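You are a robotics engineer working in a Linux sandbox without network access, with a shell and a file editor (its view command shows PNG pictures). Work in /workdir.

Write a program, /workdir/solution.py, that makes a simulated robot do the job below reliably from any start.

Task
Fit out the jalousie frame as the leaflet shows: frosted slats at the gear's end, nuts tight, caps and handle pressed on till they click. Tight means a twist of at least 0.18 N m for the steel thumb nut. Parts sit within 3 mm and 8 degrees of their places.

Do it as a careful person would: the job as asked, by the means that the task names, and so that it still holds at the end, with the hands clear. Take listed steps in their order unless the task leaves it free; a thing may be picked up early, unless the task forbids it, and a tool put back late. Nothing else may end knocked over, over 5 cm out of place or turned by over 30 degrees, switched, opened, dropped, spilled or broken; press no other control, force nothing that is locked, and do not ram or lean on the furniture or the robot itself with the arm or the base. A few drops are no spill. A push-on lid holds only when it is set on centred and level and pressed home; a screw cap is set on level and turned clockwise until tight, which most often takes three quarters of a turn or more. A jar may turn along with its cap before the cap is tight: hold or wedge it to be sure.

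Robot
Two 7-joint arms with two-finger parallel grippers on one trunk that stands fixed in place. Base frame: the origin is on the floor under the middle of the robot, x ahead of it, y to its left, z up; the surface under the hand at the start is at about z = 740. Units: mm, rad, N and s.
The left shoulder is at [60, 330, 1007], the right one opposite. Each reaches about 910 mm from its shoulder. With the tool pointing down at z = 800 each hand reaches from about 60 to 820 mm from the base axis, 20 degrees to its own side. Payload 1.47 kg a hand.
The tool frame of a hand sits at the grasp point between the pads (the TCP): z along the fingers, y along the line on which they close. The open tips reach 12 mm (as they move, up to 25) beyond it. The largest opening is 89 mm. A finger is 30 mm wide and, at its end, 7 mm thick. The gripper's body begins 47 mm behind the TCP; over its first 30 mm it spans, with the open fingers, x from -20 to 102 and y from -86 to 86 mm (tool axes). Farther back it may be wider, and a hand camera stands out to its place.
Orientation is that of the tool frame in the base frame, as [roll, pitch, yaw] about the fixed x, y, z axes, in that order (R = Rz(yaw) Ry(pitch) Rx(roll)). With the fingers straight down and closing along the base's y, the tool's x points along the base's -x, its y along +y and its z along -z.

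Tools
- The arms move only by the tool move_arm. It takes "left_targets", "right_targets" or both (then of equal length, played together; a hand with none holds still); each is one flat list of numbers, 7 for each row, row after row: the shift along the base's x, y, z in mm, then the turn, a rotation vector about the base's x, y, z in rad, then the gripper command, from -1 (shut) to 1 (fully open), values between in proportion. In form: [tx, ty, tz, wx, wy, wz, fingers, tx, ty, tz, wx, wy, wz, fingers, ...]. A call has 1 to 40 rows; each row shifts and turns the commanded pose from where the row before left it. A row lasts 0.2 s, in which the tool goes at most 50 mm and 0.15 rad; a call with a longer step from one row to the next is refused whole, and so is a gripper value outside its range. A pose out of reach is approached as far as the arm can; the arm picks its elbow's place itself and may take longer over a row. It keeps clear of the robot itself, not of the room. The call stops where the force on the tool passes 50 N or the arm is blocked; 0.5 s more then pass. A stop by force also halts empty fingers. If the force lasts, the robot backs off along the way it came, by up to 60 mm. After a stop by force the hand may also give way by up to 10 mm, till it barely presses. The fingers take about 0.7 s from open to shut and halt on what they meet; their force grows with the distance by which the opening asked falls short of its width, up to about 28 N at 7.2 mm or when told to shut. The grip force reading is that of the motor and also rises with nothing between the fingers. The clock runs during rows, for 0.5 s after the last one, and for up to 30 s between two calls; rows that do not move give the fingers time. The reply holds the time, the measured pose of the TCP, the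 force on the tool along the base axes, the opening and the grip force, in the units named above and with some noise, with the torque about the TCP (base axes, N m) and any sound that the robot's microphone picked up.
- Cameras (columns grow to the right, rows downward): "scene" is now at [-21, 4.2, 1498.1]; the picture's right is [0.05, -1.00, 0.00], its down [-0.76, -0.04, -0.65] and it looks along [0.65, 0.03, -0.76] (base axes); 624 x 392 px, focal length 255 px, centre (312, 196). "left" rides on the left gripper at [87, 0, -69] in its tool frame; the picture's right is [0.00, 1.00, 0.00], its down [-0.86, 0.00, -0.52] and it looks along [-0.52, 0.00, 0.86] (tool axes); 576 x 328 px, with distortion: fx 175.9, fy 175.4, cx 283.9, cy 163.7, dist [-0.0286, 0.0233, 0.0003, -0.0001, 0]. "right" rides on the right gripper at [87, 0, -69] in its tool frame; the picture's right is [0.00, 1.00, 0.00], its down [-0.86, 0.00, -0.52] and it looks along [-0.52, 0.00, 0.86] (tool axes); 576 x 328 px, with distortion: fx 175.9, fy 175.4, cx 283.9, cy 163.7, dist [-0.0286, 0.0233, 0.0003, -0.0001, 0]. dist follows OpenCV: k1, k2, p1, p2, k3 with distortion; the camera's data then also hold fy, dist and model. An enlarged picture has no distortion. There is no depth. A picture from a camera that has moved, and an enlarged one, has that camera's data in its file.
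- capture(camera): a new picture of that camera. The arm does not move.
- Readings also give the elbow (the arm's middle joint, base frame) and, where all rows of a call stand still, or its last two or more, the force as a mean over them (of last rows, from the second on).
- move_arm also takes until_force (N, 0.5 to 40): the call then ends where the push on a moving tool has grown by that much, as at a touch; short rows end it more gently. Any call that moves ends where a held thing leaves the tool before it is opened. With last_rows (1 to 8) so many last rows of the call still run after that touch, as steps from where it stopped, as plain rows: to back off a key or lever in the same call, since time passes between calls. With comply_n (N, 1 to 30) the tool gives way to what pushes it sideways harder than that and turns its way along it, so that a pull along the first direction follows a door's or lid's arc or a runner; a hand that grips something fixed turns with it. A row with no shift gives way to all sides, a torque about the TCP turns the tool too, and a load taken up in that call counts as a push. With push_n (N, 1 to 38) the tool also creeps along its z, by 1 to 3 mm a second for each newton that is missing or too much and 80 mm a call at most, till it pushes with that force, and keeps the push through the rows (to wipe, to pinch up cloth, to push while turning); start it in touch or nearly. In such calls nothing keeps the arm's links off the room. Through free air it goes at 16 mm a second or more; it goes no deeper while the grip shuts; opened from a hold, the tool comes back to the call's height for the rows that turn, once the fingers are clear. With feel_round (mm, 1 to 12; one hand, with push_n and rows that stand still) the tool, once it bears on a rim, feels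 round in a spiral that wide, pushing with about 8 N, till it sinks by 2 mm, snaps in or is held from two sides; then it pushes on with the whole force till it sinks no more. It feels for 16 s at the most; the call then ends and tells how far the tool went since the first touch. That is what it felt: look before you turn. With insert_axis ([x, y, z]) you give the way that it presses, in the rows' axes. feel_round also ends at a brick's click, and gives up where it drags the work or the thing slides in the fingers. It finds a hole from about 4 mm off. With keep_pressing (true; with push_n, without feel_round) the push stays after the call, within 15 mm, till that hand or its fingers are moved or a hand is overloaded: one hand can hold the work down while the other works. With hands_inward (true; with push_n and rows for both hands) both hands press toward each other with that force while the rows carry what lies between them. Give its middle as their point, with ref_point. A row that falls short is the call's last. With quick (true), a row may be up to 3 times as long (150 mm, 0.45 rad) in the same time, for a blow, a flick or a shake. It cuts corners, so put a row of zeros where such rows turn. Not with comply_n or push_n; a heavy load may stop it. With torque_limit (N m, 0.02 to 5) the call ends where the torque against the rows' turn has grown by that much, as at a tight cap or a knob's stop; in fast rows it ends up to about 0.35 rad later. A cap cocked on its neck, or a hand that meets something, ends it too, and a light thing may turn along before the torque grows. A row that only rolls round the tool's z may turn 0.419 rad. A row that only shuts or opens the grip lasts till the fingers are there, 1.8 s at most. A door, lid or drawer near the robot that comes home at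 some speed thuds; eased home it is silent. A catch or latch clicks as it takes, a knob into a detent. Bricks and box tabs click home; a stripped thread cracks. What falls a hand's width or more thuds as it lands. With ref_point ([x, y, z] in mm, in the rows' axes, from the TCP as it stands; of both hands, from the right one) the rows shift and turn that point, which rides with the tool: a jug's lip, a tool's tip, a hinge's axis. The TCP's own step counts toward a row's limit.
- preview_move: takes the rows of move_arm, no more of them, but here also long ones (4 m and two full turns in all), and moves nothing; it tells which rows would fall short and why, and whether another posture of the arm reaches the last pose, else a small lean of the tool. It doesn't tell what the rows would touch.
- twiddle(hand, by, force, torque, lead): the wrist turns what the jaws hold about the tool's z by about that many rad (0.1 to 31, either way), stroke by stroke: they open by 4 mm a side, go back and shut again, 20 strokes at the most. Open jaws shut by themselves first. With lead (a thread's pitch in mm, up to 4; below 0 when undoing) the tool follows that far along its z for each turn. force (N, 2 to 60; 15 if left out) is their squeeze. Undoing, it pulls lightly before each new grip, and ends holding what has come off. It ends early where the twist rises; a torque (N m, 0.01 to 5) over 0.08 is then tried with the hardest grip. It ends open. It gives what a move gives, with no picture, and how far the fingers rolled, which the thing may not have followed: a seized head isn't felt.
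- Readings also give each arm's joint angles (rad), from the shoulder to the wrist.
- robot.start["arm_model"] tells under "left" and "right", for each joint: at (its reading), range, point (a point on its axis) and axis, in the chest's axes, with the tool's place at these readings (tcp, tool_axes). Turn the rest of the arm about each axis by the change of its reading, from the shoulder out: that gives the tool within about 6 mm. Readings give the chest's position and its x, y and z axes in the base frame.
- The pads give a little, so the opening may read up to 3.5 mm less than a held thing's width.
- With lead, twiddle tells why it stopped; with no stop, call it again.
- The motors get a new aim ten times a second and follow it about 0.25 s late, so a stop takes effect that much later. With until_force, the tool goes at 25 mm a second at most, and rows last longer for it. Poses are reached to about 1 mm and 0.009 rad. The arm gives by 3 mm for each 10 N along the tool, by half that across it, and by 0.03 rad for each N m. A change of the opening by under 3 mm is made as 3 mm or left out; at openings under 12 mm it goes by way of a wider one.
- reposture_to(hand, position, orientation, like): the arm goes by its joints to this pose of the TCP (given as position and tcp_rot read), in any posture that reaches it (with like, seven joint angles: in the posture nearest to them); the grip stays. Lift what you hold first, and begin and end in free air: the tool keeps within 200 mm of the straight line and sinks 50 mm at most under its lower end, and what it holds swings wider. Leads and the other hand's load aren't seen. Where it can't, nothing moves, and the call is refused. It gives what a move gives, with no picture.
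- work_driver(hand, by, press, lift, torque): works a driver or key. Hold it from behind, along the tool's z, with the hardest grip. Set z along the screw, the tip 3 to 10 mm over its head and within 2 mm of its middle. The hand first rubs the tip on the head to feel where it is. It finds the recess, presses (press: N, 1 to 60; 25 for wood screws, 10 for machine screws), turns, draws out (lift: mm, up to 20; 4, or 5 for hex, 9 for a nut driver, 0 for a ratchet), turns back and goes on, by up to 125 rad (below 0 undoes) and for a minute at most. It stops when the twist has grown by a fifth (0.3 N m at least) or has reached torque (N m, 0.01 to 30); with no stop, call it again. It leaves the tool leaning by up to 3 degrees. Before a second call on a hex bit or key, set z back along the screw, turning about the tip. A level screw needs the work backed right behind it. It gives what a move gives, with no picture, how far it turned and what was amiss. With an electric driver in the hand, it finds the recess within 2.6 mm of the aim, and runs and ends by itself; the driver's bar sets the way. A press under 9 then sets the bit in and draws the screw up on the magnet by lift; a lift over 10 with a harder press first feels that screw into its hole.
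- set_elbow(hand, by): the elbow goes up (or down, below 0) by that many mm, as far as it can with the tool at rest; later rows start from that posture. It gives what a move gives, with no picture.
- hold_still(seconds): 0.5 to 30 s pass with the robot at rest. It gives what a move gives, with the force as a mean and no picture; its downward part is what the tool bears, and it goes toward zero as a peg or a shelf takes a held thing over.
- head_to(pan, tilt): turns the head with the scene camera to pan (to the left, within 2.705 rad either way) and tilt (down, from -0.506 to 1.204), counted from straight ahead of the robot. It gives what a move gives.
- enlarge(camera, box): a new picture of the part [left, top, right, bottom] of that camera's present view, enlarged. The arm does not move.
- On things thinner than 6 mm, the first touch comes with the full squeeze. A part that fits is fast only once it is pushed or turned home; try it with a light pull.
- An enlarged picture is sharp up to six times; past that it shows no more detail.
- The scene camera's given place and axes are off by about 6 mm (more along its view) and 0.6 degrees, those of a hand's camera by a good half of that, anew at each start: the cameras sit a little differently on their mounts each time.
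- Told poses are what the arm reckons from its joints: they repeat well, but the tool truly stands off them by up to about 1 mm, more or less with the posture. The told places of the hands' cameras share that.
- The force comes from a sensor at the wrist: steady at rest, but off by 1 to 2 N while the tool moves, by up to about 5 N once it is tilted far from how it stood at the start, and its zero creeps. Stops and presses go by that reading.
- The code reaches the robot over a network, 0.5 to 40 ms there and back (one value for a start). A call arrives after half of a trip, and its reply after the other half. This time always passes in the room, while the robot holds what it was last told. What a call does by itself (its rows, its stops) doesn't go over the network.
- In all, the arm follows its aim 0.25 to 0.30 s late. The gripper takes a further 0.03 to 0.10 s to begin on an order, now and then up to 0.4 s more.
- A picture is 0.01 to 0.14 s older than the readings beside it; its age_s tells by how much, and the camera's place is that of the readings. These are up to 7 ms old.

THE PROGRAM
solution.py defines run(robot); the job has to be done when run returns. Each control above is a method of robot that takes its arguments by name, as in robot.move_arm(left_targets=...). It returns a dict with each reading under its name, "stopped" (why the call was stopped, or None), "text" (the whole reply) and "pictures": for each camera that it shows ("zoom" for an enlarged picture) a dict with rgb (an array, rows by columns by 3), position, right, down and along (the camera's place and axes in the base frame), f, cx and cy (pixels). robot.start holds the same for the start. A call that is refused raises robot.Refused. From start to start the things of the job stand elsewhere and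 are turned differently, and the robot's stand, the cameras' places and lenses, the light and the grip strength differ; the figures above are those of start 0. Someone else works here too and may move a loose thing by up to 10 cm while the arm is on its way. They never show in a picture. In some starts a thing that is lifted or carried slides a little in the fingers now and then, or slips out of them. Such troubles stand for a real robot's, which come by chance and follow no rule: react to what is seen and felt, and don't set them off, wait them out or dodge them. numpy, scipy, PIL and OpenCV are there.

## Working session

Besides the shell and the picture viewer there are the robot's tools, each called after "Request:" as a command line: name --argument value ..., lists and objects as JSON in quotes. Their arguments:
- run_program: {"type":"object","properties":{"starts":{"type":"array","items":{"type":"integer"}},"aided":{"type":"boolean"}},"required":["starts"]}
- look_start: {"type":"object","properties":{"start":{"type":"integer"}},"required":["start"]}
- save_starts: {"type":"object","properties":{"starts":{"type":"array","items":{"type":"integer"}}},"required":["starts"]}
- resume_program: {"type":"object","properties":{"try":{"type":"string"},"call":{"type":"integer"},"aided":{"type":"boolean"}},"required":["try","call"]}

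Start 0 reads:
t: 0.0
left_position: [370.1, 128.3, 1106.2]
left_tcp_rot: [-3.142, 0.0, 3.141]
left_ft_force: [0.0, 0.0, 0.0]
left_ft_torque: [0.0, 0.0, 0.0]
left_gripper_width: 88.8
left_grasp_force: 0.0
left_joint angles: [1.059, -0.391, -0.377, 1.997, -0.141, 1.513, -2.426]
left_elbow: [44.1, 398.1, 1296.0]
right_position: [344.1, -612.4, 1053.5]
right_tcp_rot: [-3.141, 0.0, -3.141]
right_ft_force: [0.0, 0.0, 0.0]
right_ft_torque: [0.0, 0.0, 0.0]
right_gripper_width: 88.8
right_grasp_force: 0.1
right_joint angles: [-0.941, -0.269, 0.138, 2.068, 0.038, 1.34, 2.325]
right_elbow: [49.1, -303.1, 1302.9]
chest position: [-0.2, -0.1, 1006.9]
chest axes: [[1.0, -0.0002, 0.0], [0.0002, 1.0, 0.0], [0.0, 0.0, 1.0]]
head pan, tilt: [0.051, 0.867]
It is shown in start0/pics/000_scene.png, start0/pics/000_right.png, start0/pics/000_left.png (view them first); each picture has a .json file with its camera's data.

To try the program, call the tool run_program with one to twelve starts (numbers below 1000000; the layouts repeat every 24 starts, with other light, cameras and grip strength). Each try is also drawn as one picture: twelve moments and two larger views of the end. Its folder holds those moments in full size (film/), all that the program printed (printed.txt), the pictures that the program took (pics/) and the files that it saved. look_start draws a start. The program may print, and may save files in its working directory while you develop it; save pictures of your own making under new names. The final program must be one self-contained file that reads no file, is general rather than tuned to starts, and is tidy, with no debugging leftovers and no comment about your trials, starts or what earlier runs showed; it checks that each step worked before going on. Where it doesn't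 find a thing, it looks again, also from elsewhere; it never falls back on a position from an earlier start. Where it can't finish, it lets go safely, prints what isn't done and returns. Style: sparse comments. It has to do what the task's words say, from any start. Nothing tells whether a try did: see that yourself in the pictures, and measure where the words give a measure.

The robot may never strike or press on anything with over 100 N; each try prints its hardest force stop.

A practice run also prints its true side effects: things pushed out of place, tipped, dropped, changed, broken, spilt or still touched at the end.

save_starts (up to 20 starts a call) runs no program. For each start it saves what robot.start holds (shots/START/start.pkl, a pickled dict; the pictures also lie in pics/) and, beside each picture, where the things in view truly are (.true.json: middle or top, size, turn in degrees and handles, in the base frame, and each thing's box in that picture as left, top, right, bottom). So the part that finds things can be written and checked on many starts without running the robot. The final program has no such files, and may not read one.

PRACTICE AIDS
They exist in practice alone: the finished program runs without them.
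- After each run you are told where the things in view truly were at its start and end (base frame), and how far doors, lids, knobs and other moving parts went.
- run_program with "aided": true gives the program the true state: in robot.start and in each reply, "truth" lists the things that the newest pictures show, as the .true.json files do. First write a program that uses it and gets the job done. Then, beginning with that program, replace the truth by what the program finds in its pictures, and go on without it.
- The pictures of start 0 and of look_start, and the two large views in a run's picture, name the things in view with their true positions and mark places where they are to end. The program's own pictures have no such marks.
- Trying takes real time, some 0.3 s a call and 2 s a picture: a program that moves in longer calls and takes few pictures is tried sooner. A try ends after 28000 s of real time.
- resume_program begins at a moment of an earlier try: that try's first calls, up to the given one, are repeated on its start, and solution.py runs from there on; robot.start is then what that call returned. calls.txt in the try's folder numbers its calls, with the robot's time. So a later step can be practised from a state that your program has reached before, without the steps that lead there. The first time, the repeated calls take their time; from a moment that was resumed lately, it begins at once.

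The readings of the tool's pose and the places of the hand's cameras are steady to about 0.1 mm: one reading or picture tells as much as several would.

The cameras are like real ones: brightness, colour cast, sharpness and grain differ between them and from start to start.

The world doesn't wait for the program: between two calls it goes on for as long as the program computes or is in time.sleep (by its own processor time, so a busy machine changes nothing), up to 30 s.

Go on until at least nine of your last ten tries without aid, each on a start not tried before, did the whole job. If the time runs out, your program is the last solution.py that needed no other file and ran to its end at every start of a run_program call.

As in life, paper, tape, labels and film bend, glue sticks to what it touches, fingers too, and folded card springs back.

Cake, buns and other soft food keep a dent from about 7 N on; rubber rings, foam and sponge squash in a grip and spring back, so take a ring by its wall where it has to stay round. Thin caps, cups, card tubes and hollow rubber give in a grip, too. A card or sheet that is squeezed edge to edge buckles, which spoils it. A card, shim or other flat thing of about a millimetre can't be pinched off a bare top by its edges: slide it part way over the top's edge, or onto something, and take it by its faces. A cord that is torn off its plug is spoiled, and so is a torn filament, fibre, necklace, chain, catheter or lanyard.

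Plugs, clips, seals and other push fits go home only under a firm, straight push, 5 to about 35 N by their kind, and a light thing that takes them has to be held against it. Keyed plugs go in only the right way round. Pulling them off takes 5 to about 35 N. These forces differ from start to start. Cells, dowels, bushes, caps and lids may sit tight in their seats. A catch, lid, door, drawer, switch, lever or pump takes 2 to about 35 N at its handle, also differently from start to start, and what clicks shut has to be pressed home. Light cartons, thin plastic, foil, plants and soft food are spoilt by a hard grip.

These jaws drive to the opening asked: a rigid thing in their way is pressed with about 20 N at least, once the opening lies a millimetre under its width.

```bash
cd /workdir; ls -laR . | head -50; cat start0/pics/*.json; nproc; free -g; python3 -V; python3 -c "import cv2, scipy, numpy; print(cv2.__version__, scipy.__version__, numpy.__version__)"
```

```text
.:
total 16
drwxr-xr-x  4 agent agent 4096 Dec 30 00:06 .
drwxr-xr-x 22 root  root  4096 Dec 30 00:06 ..
drwxr-xr-x  2 agent agent 4096 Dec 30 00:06 pics
drwxr-xr-x  3 agent agent 4096 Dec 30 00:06 start0

./pics:
total 8
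drwxr-xr-x 2 agent agent 4096 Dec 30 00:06 .
drwxr-xr-x 4 agent agent 4096 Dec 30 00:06 ..

./start0:
total 12
drwxr-xr-x 3 agent agent 4096 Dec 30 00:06 .
drwxr-xr-x 4 agent agent 4096 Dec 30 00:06 ..
drwxr-xr-x 2 agent agent 4096 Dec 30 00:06 pics

./start0/pics:
total 836
drwxr-xr-x 2 agent agent   4096 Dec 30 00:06 .
drwxr-xr-x 3 agent agent   4096 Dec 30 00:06 ..
-rw-r--r-- 1 agent agent    270 Jan  1  1970 000_left.json
-rw-r--r-- 1 agent agent 250056 Jan  1  1970 000_left.png
-rw-r--r-- 1 agent agent    274 Jan  1  1970 000_right.json
-rw-r--r-- 1 agent agent 249847 Jan  1  1970 000_right.png
-rw-r--r-- 1 agent agent    192 Jan  1  1970 000_scene.json
-rw-r--r-- 1 agent agent 328972 Jan  1  1970 000_scene.png
{"position": [282.3, 127.6, 1175.3], "right": [0.0011, 1.0, 0.0], "down": [0.8567, -0.0009, 0.5158], "along": [0.5158, -0.0005, -0.8567], "f": 175.9, "cx": 283.9, "cy": 163.7, "fy": 175.4, "dist": [-0.0286, 0.0233, 0.0003, -0.0001, 0], "model": "radial", "age_s": 0.031}{"position": [257.4, -612.7, 1123.3], "right": [0.0004, 1.0, 0.0002], "down": [0.8566, -0.0004, 0.5161], "along": [0.5161, -0.0001, -0.8566], "f": 175.9, "cx": 283.9, "cy": 163.7, "fy": 175.4, "dist": [-0.0286, 0.0233, 0.0003, -0.0001, 0], "model": "radial", "age_s": 0.034}{"position": [-21.0, 4.2, 1498.1], "right": [0.0511, -0.9987, 0.0], "down": [-0.7616, -0.0389, -0.6469], "along": [0.6461, 0.033, -0.7626], "f": 255.0, "cx": 312.0, "cy": 196.0, "age_s": 0.04}2
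               total        used        free      shared  buff/cache   available
Mem:               3           0           3           0           0           3
Swap:              0           0           0
Python 3.13.15
4.12.0 1.16.1 2.3.5
```

View /workdir/start0/pics/000_scene.png

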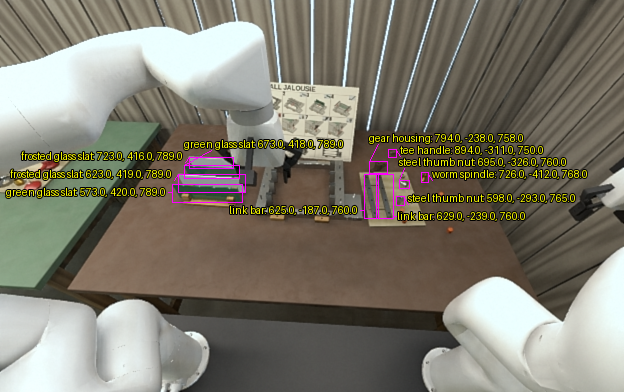

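View /workdir/start0/pics/000_left.png

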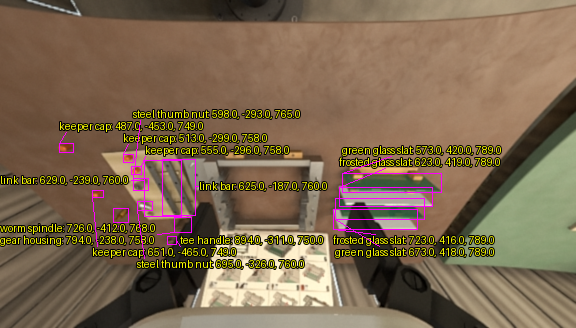

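View /workdir/start0/pics/000_right.png

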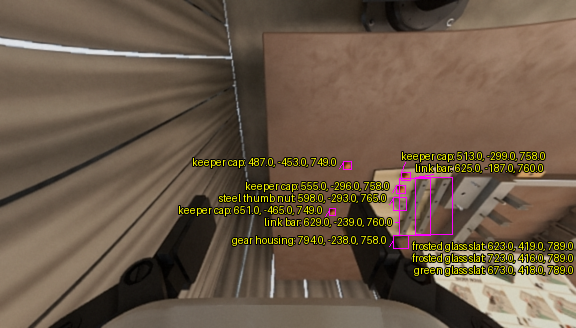

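Request:
save_starts --starts '[0,1,2,3,4,5,6,7,8,9,10,11,12,13,14,15,16,17,18,19]'

```text
shots/0: start.pkl, pics/000_scene.true.json, pics/000_right.true.json, pics/000_left.true.json
shots/1: start.pkl, pics/000_scene.true.json, pics/000_right.true.json, pics/000_left.true.json
shots/2: start.pkl, pics/000_scene.true.json, pics/000_right.true.json, pics/000_left.true.json
shots/3: start.pkl, pics/000_scene.true.json, pics/000_right.true.json, pics/000_left.true.json
shots/4: start.pkl, pics/000_scene.true.json, pics/000_right.true.json, pics/000_left.true.json
shots/5: start.pkl, pics/000_scene.true.json, pics/000_right.true.json, pics/000_left.true.json
shots/6: start.pkl, pics/000_scene.true.json, pics/000_right.true.json, pics/000_left.true.json
shots/7: start.pkl, pics/000_scene.true.json, pics/000_right.true.json, pics/000_left.true.json
shots/8: start.pkl, pics/000_scene.true.json, pics/000_right.true.json, pics/000_left.true.json
shots/9: start.pkl, pics/000_scene.true.json, pics/000_right.true.json, pics/000_left.true.json
shots/10: start.pkl, pics/000_scene.true.json, pics/000_right.true.json, pics/000_left.true.json
shots/11: start.pkl, pics/000_scene.true.json, pics/000_right.true.json, pics/000_left.true.json
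shots/12: start.pkl, pics/000_scene.true.json, pics/000_right.true.json, pics/000_left.true.json
shots/13: start.pkl, pics/000_scene.true.json, pics/000_right.true.json, pics/000_left.true.json
shots/14: start.pkl, pics/000_scene.true.json, pics/000_right.true.json, pics/000_left.true.json
shots/15: start.pkl, pics/000_scene.true.json, pics/000_right.true.json, pics/000_left.true.json
shots/16: start.pkl, pics/000_scene.true.json, pics/000_right.true.json, pics/000_left.true.json
shots/17: start.pkl, pics/000_scene.true.json, pics/000_right.true.json, pics/000_left.true.json
shots/18: start.pkl, pics/000_scene.true.json, pics/000_right.true.json, pics/000_left.true.json
shots/19: start.pkl, pics/000_scene.true.json, pics/000_right.true.json, pics/000_left.true.json
```

Request:
look_start --start 1

```text
t: 0.0
left_position: [372.3, 121.2, 1074.3]
left_tcp_rot: [-3.142, 0.0, -3.141]
left_ft_force: [0.0, 0.0, 0.0]
left_ft_torque: [0.0, 0.0, 0.0]
left_gripper_width: 88.7
left_grasp_force: 0.1
left_joint angles: [1.063, -0.384, -0.386, 2.08, -0.141, 1.421, -2.417]
left_elbow: [46.1, 396.1, 1296.9]
right_position: [380.3, -264.1, 1116.2]
right_tcp_rot: [-3.14, 0.002, 3.14]
right_ft_force: [0.0, 0.0, 0.0]
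right_ft_torque: [0.0, 0.0, 0.0]
right_gripper_width: 88.7
right_grasp_force: 0.0
right_joint angles: [1.3, -0.74, -0.682, 2.049, -0.445, 1.695, -2.442]
right_elbow: [46.9, -499.9, 1251.0]
chest position: [-0.0, 0.0, 1007.0]
chest axes: [[1.0, -0.0002, 0.0], [0.0002, 1.0, 0.0], [0.0, 0.0, 1.0]]
head pan, tilt: [-0.077, 0.873]
pictures: runs/002_start1/pics/000_scene.png, runs/002_start1/pics/000_right.png, runs/002_start1/pics/000_left.png
```

```bash
cd /workdir; cat shots/0/pics/000_scene.true.json; echo; cat shots/0/pics/000_left.true.json; echo; python3 -c "
import pickle
d=pickle.load(open('shots/0/start.pkl','rb'))
for k,v in d.items():
    if k!='pictures': print(k,':',v)
for k,v in d['pictures'].items(): print(k,{a:(b if a!='rgb' else b.shape) for a,b in v.items()})
"
```

```text
{"time_s": 0.0, "things": [{"name": "frosted glass slat", "centre": [623.0, 419.0, 789.0], "size": [240.0, 5.0, 75.0], "yaw": -92.0, "tilt": 0, "foot_top_z": [752.0, 827.0], "box": [178, 174, 245, 192]}, {"name": "frosted glass slat", "centre": [723.0, 416.0, 789.0], "size": [240.0, 5.0, 75.0], "yaw": -92.0, "tilt": 0, "foot_top_z": [752.0, 827.0], "box": [189, 157, 233, 168]}, {"name": "green glass slat", "centre": [573.0, 420.0, 789.0], "size": [240.0, 5.0, 75.0], "yaw": -92.0, "tilt": 0, "foot_top_z": [752.0, 827.0], "box": [172, 184, 242, 202]}, {"name": "green glass slat", "centre": [673.0, 418.0, 789.0], "size": [240.0, 5.0, 75.0], "yaw": -92.0, "tilt": 0, "foot_top_z": [752.0, 827.0], "box": [184, 165, 239, 178]}, {"name": "link bar", "centre": [625.0, -187.0, 760.0], "size": [18.0, 212.0, 9.0], "yaw": -86.0, "tilt": 0, "foot_top_z": [756.0, 765.0], "box": [364, 174, 378, 218]}, {"name": "link bar", "centre": [629.0, -239.0, 760.0], "size": [18.0, 212.0, 9.0], "yaw": -86.0, "tilt":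 0, "foot_top_z": [756.0, 765.0], "box": [376, 174, 393, 218]}, {"name": "worm spindle", "centre": [726.0, -412.0, 768.0], "size": [18.0, 18.0, 56.0], "yaw": -57.0, "tilt": 0, "foot_top_z": [740.0, 796.0], "box": [421, 172, 428, 182]}, {"name": "gear housing", "centre": [794.0, -238.0, 758.0], "size": [35.0, 102.0, 27.0], "yaw": -139.0, "tilt": 8, "foot_top_z": [739.0, 778.0], "box": [369, 161, 387, 173]}, {"name": "keeper cap", "centre": [555.0, -296.0, 758.0], "size": [16.0, 16.0, 18.0], "yaw": -86.0, "tilt": 0, "foot_top_z": [749.0, 767.0]}, {"name": "keeper cap", "centre": [513.0, -299.0, 758.0], "size": [16.0, 16.0, 18.0], "yaw": -86.0, "tilt": 0, "foot_top_z": [749.0, 767.0]}, {"name": "keeper cap", "centre": [651.0, -465.0, 749.0], "size": [16.0, 16.0, 18.0], "yaw": 167.0, "tilt": 0, "foot_top_z": [740.0, 758.0]}, {"name": "keeper cap", "centre": [487.0, -453.0, 749.0], "size": [16.0, 16.0, 18.0], "yaw": -136.0, "tilt": 0, "foot_top_z": [740.0, 758.0]}, {"name": "steel thumb nut", "centre": [598.0, -293.0, 765.0], "size": [26.0, 26.0, 32.0], "yaw": -86.0, "tilt": 0, "foot_top_z": [749.0, 781.0], "box": [396, 196, 404, 205]}, {"name": "steel thumb nut", "centre": [695.0, -326.0, 760.0], "size": [26.0, 26.0, 32.0], "yaw": -20.0, "tilt": 77, "foot_top_z": [739.0, 780.0], "box": [399, 180, 409, 188]}, {"name": "tee handle", "centre": [894.0, -311.0, 750.0], "size": [48.0, 17.0, 32.0], "yaw": 169.0, "tilt": 112, "foot_top_z": [736.0, 763.0], "box": [388, 149, 396, 157]}]}
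{"time_s": 0.0, "things": [{"name": "frosted glass slat", "centre": [623.0, 419.0, 789.0], "size": [240.0, 5.0, 75.0], "yaw": -92.0, "tilt": 0, "foot_top_z": [752.0, 827.0], "box": [339, 187, 432, 206]}, {"name": "frosted glass slat", "centre": [723.0, 416.0, 789.0], "size": [240.0, 5.0, 75.0], "yaw": -92.0, "tilt": 0, "foot_top_z": [752.0, 827.0], "box": [333, 209, 417, 229]}, {"name": "green glass slat", "centre": [573.0, 420.0, 789.0], "size": [240.0, 5.0, 75.0], "yaw": -92.0, "tilt": 0, "foot_top_z": [752.0, 827.0], "box": [342, 173, 441, 192]}, {"name": "green glass slat", "centre": [673.0, 418.0, 789.0], "size": [240.0, 5.0, 75.0], "yaw": -92.0, "tilt": 0, "foot_top_z": [752.0, 827.0], "box": [335, 198, 424, 219]}, {"name": "link bar", "centre": [625.0, -187.0, 760.0], "size": [18.0, 212.0, 9.0], "yaw": -86.0, "tilt": 0, "foot_top_z": [756.0, 765.0], "box": [162, 159, 195, 215]}, {"name": "link bar", "centre": [629.0, -239.0, 760.0], "size": [18.0, 212.0, 9.0], "yaw": -86.0, "tilt": 0, "foot_top_z": [756.0, 765.0], "box": [144, 160, 181, 216]}, {"name": "worm spindle", "centre": [726.0, -412.0, 768.0], "size": [18.0, 18.0, 56.0], "yaw": -57.0, "tilt": 0, "foot_top_z": [740.0, 796.0], "box": [113, 208, 128, 222]}, {"name": "gear housing", "centre": [794.0, -238.0, 758.0], "size": [35.0, 102.0, 27.0], "yaw": -139.0, "tilt": 8, "foot_top_z": [739.0, 778.0], "box": [174, 217, 191, 232]}, {"name": "keeper cap", "centre": [555.0, -296.0, 758.0], "size": [16.0, 16.0, 18.0], "yaw": -86.0, "tilt": 0, "foot_top_z": [749.0, 767.0], "box": [131, 166, 141, 174]}, {"name": "keeper cap", "centre": [513.0, -299.0, 758.0], "size": [16.0, 16.0, 18.0], "yaw": -86.0, "tilt": 0, "foot_top_z": [749.0, 767.0], "box": [123, 154, 133, 162]}, {"name": "keeper cap", "centre": [651.0, -465.0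, 749.0], "size": [16.0, 16.0, 18.0], "yaw": 167.0, "tilt": 0, "foot_top_z": [740.0, 758.0], "box": [92, 190, 103, 197]}, {"name": "keeper cap", "centre": [487.0, -453.0, 749.0], "size": [16.0, 16.0, 18.0], "yaw": -136.0, "tilt": 0, "foot_top_z": [740.0, 758.0], "box": [59, 143, 73, 152]}, {"name": "steel thumb nut", "centre": [598.0, -293.0, 765.0], "size": [26.0, 26.0, 32.0], "yaw": -86.0, "tilt": 0, "foot_top_z": [749.0, 781.0], "box": [133, 178, 148, 190]}, {"name": "steel thumb nut", "centre": [695.0, -326.0, 760.0], "size": [26.0, 26.0, 32.0], "yaw": -20.0, "tilt": 77, "foot_top_z": [739.0, 780.0], "box": [137, 201, 152, 210]}, {"name": "tee handle", "centre": [894.0, -311.0, 750.0], "size": [48.0, 17.0, 32.0], "yaw": 169.0, "tilt": 112, "foot_top_z": [736.0, 763.0], "box": [167, 236, 176, 244]}]}
stopped : None
text : t: 0.0
left_position: [370.1, 128.3, 1106.2]
left_tcp_rot: [-3.142, 0.0, 3.141]
left_ft_force: [0.0, 0.0, 0.0]
left_ft_torque: [0.0, 0.0, 0.0]
left_gripper_width: 88.8
left_grasp_force: 0.0
left_joint angles: [1.059, -0.391, -0.377, 1.997, -0.141, 1.513, -2.426]
left_elbow: [44.1, 398.1, 1296.0]
right_position: [344.1, -612.4, 1053.5]
right_tcp_rot: [-3.141, 0.0, -3.141]
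right_ft_force: [0.0, 0.0, 0.0]
right_ft_torque: [0.0, 0.0, 0.0]
right_gripper_width: 88.8
right_grasp_force: 0.1
right_joint angles: [-0.941, -0.269, 0.138, 2.068, 0.038, 1.34, 2.325]
right_elbow: [49.1, -303.1, 1302.9]
chest position: [-0.2, -0.1, 1006.9]
chest axes: [[1.0, -0.0002, 0.0], [0.0002, 1.0, 0.0], [0.0, 0.0, 1.0]]
head pan, tilt: [0.051, 0.867]
t : 0.0
left_position : [370.1, 128.3, 1106.2]
left_tcp_rot : [-3.142, 0.0, 3.141]
left_ft_force : [0.0, 0.0, 0.0]
left_ft_torque : [0.0, 0.0, 0.0]
left_gripper_width : 88.8
left_grasp_force : 0.0
left_joint angles : [1.059, -0.391, -0.377, 1.997, -0.141, 1.513, -2.426]
left_elbow : [44.1, 398.1, 1296.0]
right_position : [344.1, -612.4, 1053.5]
right_tcp_rot : [-3.141, 0.0, -3.141]
right_ft_force : [0.0, 0.0, 0.0]
right_ft_torque : [0.0, 0.0, 0.0]
right_gripper_width : 88.8
right_grasp_force : 0.1
right_joint angles : [-0.941, -0.269, 0.138, 2.068, 0.038, 1.34, 2.325]
right_elbow : [49.1, -303.1, 1302.9]
chest position : [-0.2, -0.1, 1006.9]
chest axes : [[1.0, -0.0002, 0.0], [0.0002, 1.0, 0.0], [0.0, 0.0, 1.0]]
head pan, tilt : [0.051, 0.867]
arm_model : {'left': {'at': [1.05924, -0.39148, -0.37717, 1.99596, -0.14102, 1.51285, -2.42548], 'range': [[-3.05433, 3.05433], [-2.02458, 2.05949], [-3.05433, 3.05433], [-0.05236, 3.15905], [-3.05433, 3.05433], [-1.65806, 3.10669], [-3.05433, 3.05433]], 'point': [[60.0, 330.0, 0.0], [60.0, 330.0, 0.0], [5.3, 427.5, 270.8], [44.2, 397.6, 289.5], [312.6, 178.3, 346.1], [312.6, 178.3, 346.1], [369.9, 128.4, 249.1]], 'axis': [[0.0, 0.0, -1.0], [0.872, 0.4896, 0.0], [0.1868, -0.3327, -0.9243], [0.644, 0.752, -0.1405], [-0.7528, 0.6556, 0.0582], [0.6567, 0.7541, -0.0001], [0.0002, 0.0, 1.0]], 'slides': [False, False, False, False, False, False, False], 'tcp': [369.9, 128.4, 99.3], 'tool_axes':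 [[-1.0, 0.0004, 0.0002], [0.0004, 1.0, 0.0], [-0.0002, 0.0, -1.0]]}, 'right': {'at': [-0.94143, -0.2693, 0.13875, 2.06874, 0.03805, 1.33989, 2.32495], 'range': [[-3.05433, 3.05433], [-2.02458, 2.05949], [-3.05433, 3.05433], [-0.05236, 3.15905], [-3.05433, 3.05433], [-1.65806, 3.10669], [-3.05433, 3.05433]], 'point': [[60.0, -330.0, 0.0], [60.0, -330.0, 0.0], [14.1, -267.0, 282.4], [49.5, -303.2, 296.3], [292.1, -557.1, 293.3], [292.1, -557.1, 293.3], [344.2, -612.4, 196.2]], 'axis': [[0.0, 0.0, 1.0], [0.8084, 0.5886, 0.0], [-0.1566, 0.2151, 0.964], [0.7222, 0.6907, -0.0368], [0.6667, -0.7093, -0.2289], [0.7286, 0.6849, 0.0002], [0.0001, 0.0002, -1.0]], 'slides': [False, False, False, False, False, False, False], 'tcp': [344.2, -612.4, 46.4], 'tool_axes': [[-1.0, -0.0003, -0.0001], [-0.0003, 1.0, 0.0002], [0.0001, 0.0002, -1.0]]}}
scene {'position': array([ -21. ,    4.2, 1498.1]), 'right': array([ 0.0511, -0.9987,  0.    ]), 'down': array([-0.7616, -0.0389, -0.6469]), 'along': array([ 0.6461,  0.033 , -0.7626]), 'f': 255.0, 'cx': 312.0, 'cy': 196.0, 'age_s': 0.04, 'rgb': (392, 624, 3)}
right {'position': array([ 257.4, -612.7, 1123.3]), 'right': array([4.e-04, 1.e+00, 2.e-04]), 'down': array([ 8.566e-01, -4.000e-04,  5.161e-01]), 'along': array([ 5.161e-01, -1.000e-04, -8.566e-01]), 'f': 175.9, 'cx': 283.9, 'cy': 163.7, 'fy': 175.4, 'dist': array([-0.0286,  0.0233,  0.0003, -0.0001,  0.    ]), 'model': 'radial', 'age_s': 0.034, 'rgb': (328, 576, 3)}
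left {'position': array([ 282.3,  127.6, 1175.3]), 'right': array([0.0011, 1.    , 0.    ]), 'down': array([ 0.8567, -0.0009,  0.5158]), 'along': array([ 5.158e-01, -5.000e-04, -8.567e-01]), 'f': 175.9, 'cx': 283.9, 'cy': 163.7, 'fy': 175.4, 'dist': array([-0.0286,  0.0233,  0.0003, -0.0001,  0.    ]), 'model': 'radial', 'age_s': 0.031, 'rgb': (328, 576, 3)}
```

View /workdir/runs/002_start1/pics/000_scene.png

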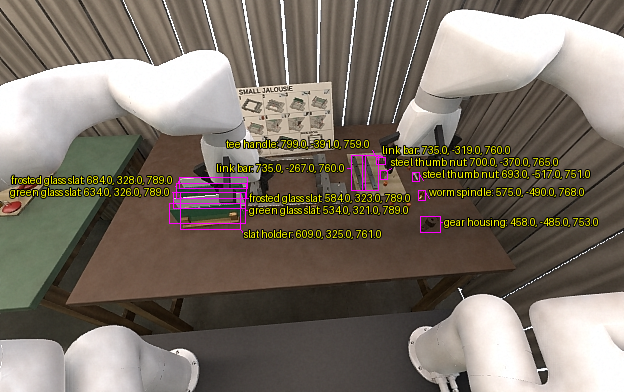

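```bash
cd /workdir; mkdir -p dev; cat > dev/lib0.py <<'EOF'
import numpy as np, pickle
from scipy.spatial.transform import Rotation as Rot
from PIL import Image
def Rz(a): return Rot.from_euler('z',a).as_matrix()
def Ry(a): return Rot.from_euler('y',a).as_matrix()
def Rx(a): return Rot.from_euler('x',a).as_matrix()
DOWN=np.diag([-1.,1,-1])
class B:
    def __init__(s,robot):
        s.r=robot; s.last=robot.start; s.g={'left':1,'right':1}
    def pose(s,h):
        return np.array(s.last[h+'_position'],float), Rot.from_euler('xyz',s.last[h+'_tcp_rot']).as_matrix()
    def goto(s,h,p,R=None,g=None,step=45,**kw):
        p0,R0=s.pose(h)
        if R is None: R=R0
        if g is not None: s.g[h]=g
        d=np.array(p,float)-p0; w=Rot.from_matrix(R@R0.T).as_rotvec()
        n=int(max(1,np.ceil(np.linalg.norm(d)/step),np.ceil(np.linalg.norm(w)/0.14)))
        rows=[*d/n,*w/n,s.g[h]]*n
        s.last=s.r.move_arm(**{h+'_targets':[float(x) for x in rows]},**kw)
        print(h,'goto',np.round(p),'->',s.last[h+'_position'],s.last['stopped'])
        return s.last
EOF
cat dev/lib0.py > solution.py; cat >> solution.py <<'EOF'
def run(robot):
    b=B(robot)
    print(robot.start.get('truth'))
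    b.goto('left',[350,500,1100])
    print(b.last['text'], b.last['pictures'].keys())
    r=robot.capture(camera='scene')
    print(r.keys(), r['text'])
    r=robot.enlarge(camera='scene',box=[240,70,380,170])
    print(r['text'],{k:(v.shape if k=='rgb' else v) for k,v in r['pictures']['zoom'].items()})
    r=robot.enlarge(camera='scene',box=[240,140,380,240])
    r=robot.enlarge(camera='scene',box=[345,140,465,240])
    r=robot.enlarge(camera='scene',box=[150,140,270,220])
    b.goto('right',[700,-50,950],DOWN@Ry(-0.6))
    r=robot.capture(camera='right')
    r=robot.enlarge(camera='right',box=[144,20,432,184])
    print(r.get('truth'))
EOF
```

```text
(no output)
```

Request:
run_program --starts '[0]' --aided true

```text
start 0: the program ran to its end; ended at 6 s after 9 calls; force stops 0; side effects: none; picture: runs/003_start0/film.png
truly, at the start (base frame, mm): frosted glass slat middle [623.0, 419.0, 789.0], turned -92.0 degrees; frosted glass slat middle [723.0, 416.0, 789.0], turned -92.0 degrees; green glass slat middle [573.0, 420.0, 789.0], turned -92.0 degrees; green glass slat middle [673.0, 418.0, 789.0], turned -92.0 degrees; link bar middle [625.0, -187.0, 760.0], turned -86.0 degrees; link bar middle [629.0, -239.0, 760.0], turned -86.0 degrees; worm spindle middle [726.0, -412.0, 768.0], turned -57.0 degrees; gear housing middle [794.0, -238.0, 758.0], turned -139.0 degrees; keeper cap middle [555.0, -296.0, 758.0], turned -86.0 degrees; keeper cap middle [513.0, -299.0, 758.0], turned -86.0 degrees; keeper cap middle [651.0, -465.0, 749.0], turned 167.0 degrees; keeper cap middle [487.0, -453.0, 749.0], turned -136.0 degrees; steel thumb nut middle [598.0, -293.0, 765.0], turned -86.0 degrees; steel thumb nut middle [695.0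, -326.0, 760.0], turned -20.0 degrees; tee handle middle [894.0, -311.0, 750.0], turned 169.0 degrees
truly, at the end (base frame, mm): frosted glass slat middle [623.0, 419.0, 789.0], turned -92.0 degrees; frosted glass slat middle [723.0, 416.0, 789.0], turned -92.0 degrees; green glass slat middle [573.0, 420.0, 789.0], turned -92.0 degrees; green glass slat middle [673.0, 418.0, 789.0], turned -92.0 degrees; link bar middle [625.0, -187.0, 760.0], turned -86.0 degrees; link bar middle [629.0, -239.0, 760.0], turned -86.0 degrees; worm spindle middle [726.0, -412.0, 768.0], turned -57.0 degrees; gear housing middle [794.0, -238.0, 758.0], turned -139.0 degrees; keeper cap middle [555.0, -296.0, 758.0], turned -86.0 degrees; keeper cap middle [513.0, -299.0, 758.0], turned -86.0 degrees; keeper cap middle [651.0, -465.0, 749.0], turned 167.0 degrees; keeper cap middle [487.0, -453.0, 749.0], turned -136.0 degrees; steel thumb nut middle [598.0, -293.0, 765.0], turned -86.0 degrees; steel thumb nut middle [695.0, -326.0, 760.0], turned -20.0 degrees; tee handle middle [894.0, -311.0, 750.0], turned 169.0 degrees; jalousie leaflet middle [938.0, 81.0, 873.0], turned -94.0 degrees
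0.0392, -0.6469]), 'along': array([ 0.646 ,  0.0331, -0.7626]), 'f': 999.7, 'cx': 319.8, 'cy': 493.9, 'age_s': 0.022, 'rgb': (392, 624, 3)}
right goto [700 -50 950] -> [700.3, -49.8, 950.2] None
[{'name': 'frosted glass slat', 'centre': [623.0, 419.0, 789.0], 'size': [240.0, 5.0, 75.0], 'yaw': -92.0, 'tilt': 0, 'foot_top_z': [752.0, 827.0]}, {'name': 'frosted glass slat', 'centre': [723.0, 416.0, 789.0], 'size': [240.0, 5.0, 75.0], 'yaw': -92.0, 'tilt': 0, 'foot_top_z': [752.0, 827.0]}, {'name': 'green glass slat', 'centre': [573.0, 420.0, 789.0], 'size': [240.0, 5.0, 75.0], 'yaw': -92.0, 'tilt': 0, 'foot_top_z': [752.0, 827.0]}, {'name': 'green glass slat', 'centre': [673.0, 418.0, 789.0], 'size': [240.0, 5.0, 75.0], 'yaw': -92.0, 'tilt': 0, 'foot_top_z': [752.0, 827.0]}, {'name': 'link bar', 'centre': [625.0, -187.0, 760.0], 'size': [18.0, 212.0, 9.0], 'yaw': -86.0, 'tilt': 0, 'foot_top_z': [756.0, 765.0]}, {'name': 'link bar', 'centre': [629.0, -239.0, 760.0], 'size': [18.0, 212.0, 9.0], 'yaw': -86.0, 'tilt': 0, 'foot_top_z': [756.0, 765.0]}, {'name': 'worm spindle', 'centre': [726.0, -412.0, 768.0], 'size': [18.0, 18.0, 56.0], 'yaw': -57.0, 'tilt': 0, 'foot_top_z': [740.0, 796.0]}, {'name': 'gear housing', 'centre': [794.0, -238.0, 758.0], 'size': [35.0, 102.0, 27.0], 'yaw': -139.0, 'tilt': 8, 'foot_top_z': [739.0, 778.0]}, {'name': 'keeper cap', 'centre': [555.0, -296.0, 758.0], 'size': [16.0, 16.0, 18.0], 'yaw': -86.0, 'tilt': 0, 'foot_top_z': [749.0, 767.0]}, {'name': 'keeper cap', 'centre': [513.0, -299.0, 758.0], 'size': [16.0, 16.0, 18.0], 'yaw': -86.0, 'tilt': 0, 'foot_top_z': [749.0, 767.0]}, {'name': 'keeper cap', 'centre': [651.0, -465.0, 749.0], 'size': [16.0, 16.0, 18.0], 'yaw': 167.0, 'tilt': 0, 'foot_top_z': [740.0, 758.0]}, {'name': 'keeper cap', 'centre':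 [487.0, -453.0, 749.0], 'size': [16.0, 16.0, 18.0], 'yaw': -136.0, 'tilt': 0, 'foot_top_z': [740.0, 758.0]}, {'name': 'steel thumb nut', 'centre': [598.0, -293.0, 765.0], 'size': [26.0, 26.0, 32.0], 'yaw': -86.0, 'tilt': 0, 'foot_top_z': [749.0, 781.0]}, {'name': 'steel thumb nut', 'centre': [695.0, -326.0, 760.0], 'size': [26.0, 26.0, 32.0], 'yaw': -20.0, 'tilt': 77, 'foot_top_z': [739.0, 780.0]}, {'name': 'tee handle', 'centre': [894.0, -311.0, 750.0], 'size': [48.0, 17.0, 32.0], 'yaw': 169.0, 'tilt': 112, 'foot_top_z': [736.0, 763.0]}, {'name': 'jalousie leaflet', 'centre': [938.0, 81.0, 873.0], 'size': [420.0, 193.0, 265.0], 'yaw': -94.0, 'tilt': 0, 'foot_top_z': [740.0, 1005.0]}]
```

```bash
cd /workdir; ls -R runs/003_start0; cat runs/003_start0/calls.txt; cut -c1-400 runs/003_start0/printed.txt
```

```text
runs/003_start0:
calls.txt
film
film.png
pics
printed.txt
solution.py

runs/003_start0/film:
00_0s.png
01_0s.png
02_0s.png
03_2s.png
04_2s.png
05_2s.png
06_2s.png
07_2s.png
08_2s.png
09_6s.png
10_6s.png
11_6s.png

runs/003_start0/pics:
000_left.json
000_left.png
000_right.json
000_right.png
000_scene.json
000_scene.png
002_scene.json
002_scene.png
003_zoom.json
003_zoom.png
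004_zoom.json
004_zoom.png
005_zoom.json
005_zoom.png
006_zoom.json
006_zoom.png
008_right.json
008_right.png
009_zoom.json
009_zoom.png
1 2.4 s move_arm
2 2.4 s capture
3 2.5 s enlarge
4 2.5 s enlarge
5 2.6 s enlarge
6 2.6 s enlarge
7 6.2 s move_arm
8 6.3 s capture
9 6.3 s enlarge
[{'name': 'frosted glass slat', 'centre': [623.0, 419.0, 789.0], 'size': [240.0, 5.0, 75.0], 'yaw': -92.0, 'tilt': 0, 'foot_top_z': [752.0, 827.0]}, {'name': 'frosted glass slat', 'centre': [723.0, 416.0, 789.0], 'size': [240.0, 5.0, 75.0], 'yaw': -92.0, 'tilt': 0, 'foot_top_z': [752.0, 827.0]}, {'name': 'green glass slat', 'centre': [573.0, 420.0, 789.0], 'size': [240.0, 5.0, 75.0], 'yaw': -92.0,
left goto [ 350  500 1100] -> [349.4, 500.5, 1100.1] None
t: 2.4
left_position: [349.4, 500.5, 1100.1]
left_tcp_rot: [-3.138, 0.0, 3.142]
left_ft_force: [0.2, -0.3, -0.1]
left_ft_torque: [0.04, 0.04, 0.0]
left_gripper_width: 88.8
left_grasp_force: 0.0
left_joint angles: [0.998, -1.042, -0.808, 2.035, -0.712, 1.881, -2.89]
left_elbow: [-34.9, 548.1, 1185.9]
right_position: [344.0, -612.6, 1053.5]
right_tcp_rot: [-3.141, 0.0, -3.141]
right_ft_force: [-0.1, 0.1, 0.0]
right_ft_torque: [-0.02, -0.01, 0.0]
right_gripper_width: 88.8
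right_grasp_force: 0.0
right_joint angles: [-0.942, -0.269, 0.138, 2.068, 0.038, 1.34, 2.325]
right_elbow: [49.9, -303.3, 1303.1]
left joints allow a turn about the tool's z of: [0.698, -6.283]
chest position: [-0.2, -0.2, 1006.9]
chest axes: [[1.0, 0.0, 0.0], [0.0, 1.0, 0.0001], [0.0, -0.0001, 1.0]]
head pan, tilt: [0.051, 0.867] dict_keys([])
dict_keys(['stopped', 'text', 'taken', 'truth', 'pictures']) taken
3.92 times; it has an f, cx and cy of its own {'position': array([ -21. ,    4.3, 1498.1]), 'right': array([ 5.130e-02, -9.987e-01,  1.000e-04]), 'down': array([-0.7616, -0.0392, -0.6469]), 'along': array([ 0.646 ,  0.0331, -0.7626]), 'f': 999.7, 'cx': 319.8, 'cy': 493.9, 'age_s': 0.022, 'rgb': (392, 624, 3)}
right goto [700 -50 950] -> [700.3, -49.8, 950.2] None
[{'name': 'frosted glass slat', 'centre': [623.0, 419.0, 789.0], 'size': [240.0, 5.0, 75.0], 'yaw': -92.0, 'tilt': 0, 'foot_top_z': [752.0, 827.0]}, {'name': 'frosted glass slat', 'centre': [723.0, 416.0, 789.0], 'size': [240.0, 5.0, 75.0], 'yaw': -92.0, 'tilt': 0, 'foot_top_z': [752.0, 827.0]}, {'name': 'green glass slat', 'centre': [573.0, 420.0, 789.0], 'size': [240.0, 5.0, 75.0], 'yaw': -92.0,
```

View /workdir/runs/003_start0/film.png

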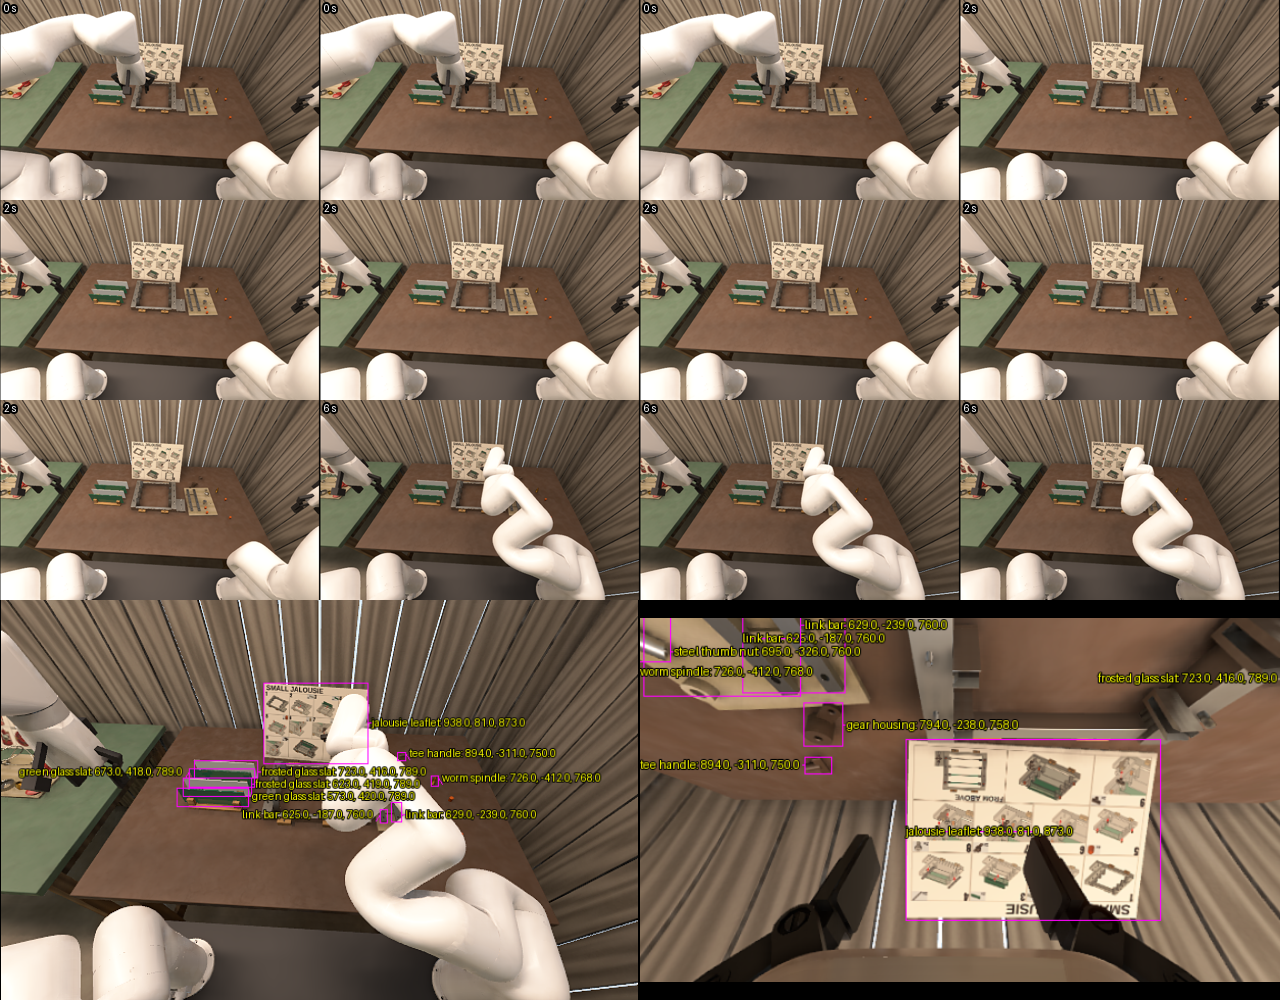

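View /workdir/runs/003_start0/pics/003_zoom.png

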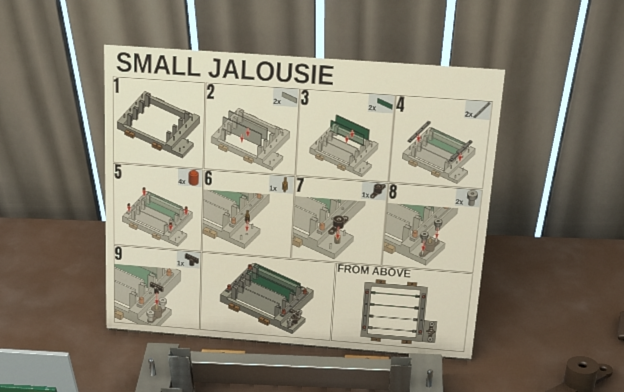

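View /workdir/runs/003_start0/pics/004_zoom.png

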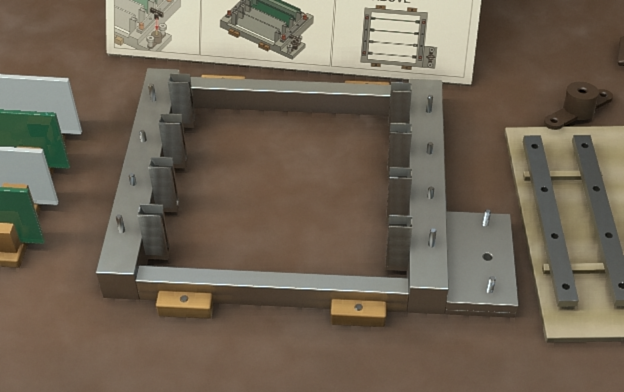

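View /workdir/runs/003_start0/pics/005_zoom.png

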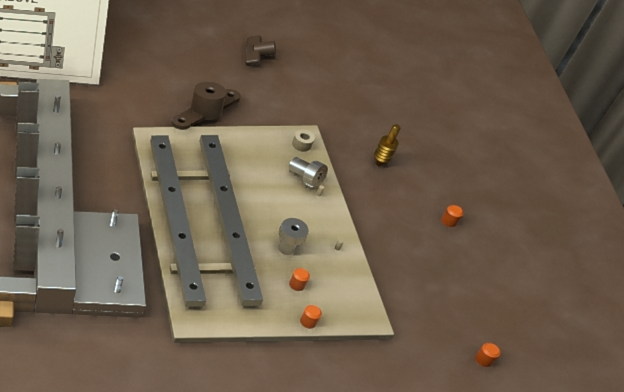

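View /workdir/runs/003_start0/pics/006_zoom.png

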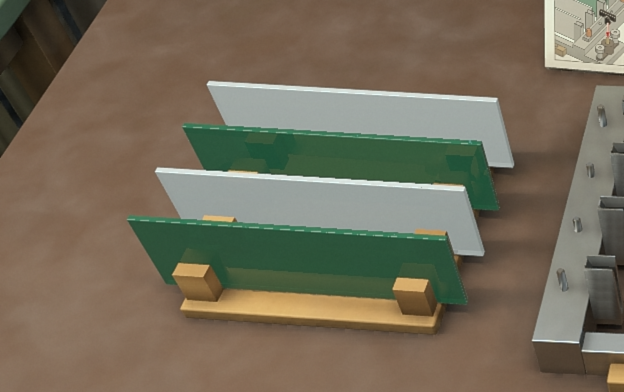

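```bash
cd /workdir; cat >> dev/lib0.py <<'EOF'
CAM_P=np.array([87,0,-69.]); CAM_R=np.array([[0,1,0],[-0.8567,0,-0.5158],[-0.5158,0,0.8567]])
def proj(pic,P):
    d=np.array(P,float)-pic['position']
    z=d@pic['along']
    return np.array([pic['cx']+pic['f']*(d@pic['right'])/z, pic['cy']+pic['f']*(d@pic['down'])/z])
def cam_pose(b,h):
    p,R=b.pose(h)
    return dict(position=p+R@CAM_P,right=R@CAM_R[0],down=R@CAM_R[1],along=R@CAM_R[2],f=175.9,cx=283.9,cy=163.7)
def zoom_at(b,h,P,z=4):
    c=cam_pose(b,h); u,v=proj(c,P); w=576/z/2; hh=328/z/2
    u=np.clip(u,w,576-w); v=np.clip(v,hh,328-hh)
    return b.r.enlarge(camera=h,box=[int(u-w),int(v-hh),int(u+w),int(v+hh)])
EOF
cat dev/lib0.py > solution.py; cat >> solution.py <<'EOF'
def run(robot):
    b=B(robot)
    b.goto('left',[350,400,1100])
    b.goto('left',[640,80,1000],DOWN@Ry(-0.5))
    import cv2
    ims=[]
    for z in (945,875,800):
      for y in (230,130,30,-70):
        r=zoom_at(b,'left',[880+(z-800)*0.3,y,z],4)
    robot.capture(camera='left')
EOF
```

```text
(no output)
```

Request:
run_program --starts '[0]'

```text
start 0: the program ran to its end; ended at 6 s after 15 calls; force stops 0; side effects: none; picture: runs/004_start0/film.png
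truly, at the start (base frame, mm): frosted glass slat middle [623.0, 419.0, 789.0], turned -92.0 degrees; frosted glass slat middle [723.0, 416.0, 789.0], turned -92.0 degrees; green glass slat middle [573.0, 420.0, 789.0], turned -92.0 degrees; green glass slat middle [673.0, 418.0, 789.0], turned -92.0 degrees; link bar middle [625.0, -187.0, 760.0], turned -86.0 degrees; link bar middle [629.0, -239.0, 760.0], turned -86.0 degrees; worm spindle middle [726.0, -412.0, 768.0], turned -57.0 degrees; gear housing middle [794.0, -238.0, 758.0], turned -139.0 degrees; keeper cap middle [555.0, -296.0, 758.0], turned -86.0 degrees; keeper cap middle [513.0, -299.0, 758.0], turned -86.0 degrees; keeper cap middle [651.0, -465.0, 749.0], turned 167.0 degrees; keeper cap middle [487.0, -453.0, 749.0], turned -136.0 degrees; steel thumb nut middle [598.0, -293.0, 765.0], turned -86.0 degrees; steel thumb nut middle [695.0, -326.0, 760.0], turned -20.0 degrees; tee handle middle [894.0, -311.0, 750.0], turned 169.0 degrees
truly, at the end (base frame, mm): frosted glass slat middle [623.0, 419.0, 789.0], turned -92.0 degrees; frosted glass slat middle [723.0, 416.0, 789.0], turned -92.0 degrees; green glass slat middle [573.0, 420.0, 789.0], turned -92.0 degrees; green glass slat middle [673.0, 418.0, 789.0], turned -92.0 degrees; link bar middle [625.0, -187.0, 760.0], turned -86.0 degrees; link bar middle [629.0, -239.0, 760.0], turned -86.0 degrees; worm spindle middle [726.0, -412.0, 768.0], turned -57.0 degrees; gear housing middle [794.0, -238.0, 758.0], turned -139.0 degrees; keeper cap middle [555.0, -296.0, 758.0], turned -86.0 degrees; keeper cap middle [513.0, -299.0, 758.0], turned -86.0 degrees; keeper cap middle [651.0, -465.0, 749.0], turned 167.0 degrees; keeper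 cap middle [487.0, -453.0, 749.0], turned -136.0 degrees; steel thumb nut middle [598.0, -293.0, 765.0], turned -86.0 degrees; steel thumb nut middle [695.0, -326.0, 760.0], turned -20.0 degrees; tee handle middle [894.0, -311.0, 750.0], turned 169.0 degrees; jalousie leaflet middle [938.0, 81.0, 873.0], turned -94.0 degrees
left goto [ 350  400 1100] -> [348.8, 400.0, 1099.8] None
left goto [ 640   80 1000] -> [640.4, 81.0, 1000.7] None
```

```bash
cd /workdir; cat > dev/mont.py <<'EOF'
import sys, glob
from PIL import Image, ImageDraw
def mont(files,out,cols=3,rot=0,scale=1.0,label=True):
    ims=[Image.open(f).convert('RGB') for f in files]
    if rot: ims=[i.rotate(rot,expand=True) for i in ims]
    if scale!=1: ims=[i.resize((int(i.width*scale),int(i.height*scale)),Image.LANCZOS) for i in ims]
    w=max(i.width for i in ims); h=max(i.height for i in ims)
    rows=(len(ims)+cols-1)//cols
    M=Image.new('RGB',(w*cols,h*rows))
    for k,i in enumerate(ims):
        if label: ImageDraw.Draw(i).text((3,3),files[k].split('/')[-1],fill=(255,255,0))
        M.paste(i,((k%cols)*w,(k//cols)*h))
    M.save(out)
if __name__=='__main__':
    import argparse
    a=argparse.ArgumentParser(); a.add_argument('files',nargs='+'); a.add_argument('-o',default='/workdir/pics/m.png'); a.add_argument('-c',type=int,default=3); a.add_argument('-r',type=int,default=0); a.add_argument('-s',type=float,default=1)
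    a=a.parse_args(); mont(a.files,a.o,a.c,a.r,a.s)
EOF
python3 dev/mont.py runs/004_start0/pics/*zoom.png -c 4 -r 180 -s 0.8
```

```text
(no output)
```

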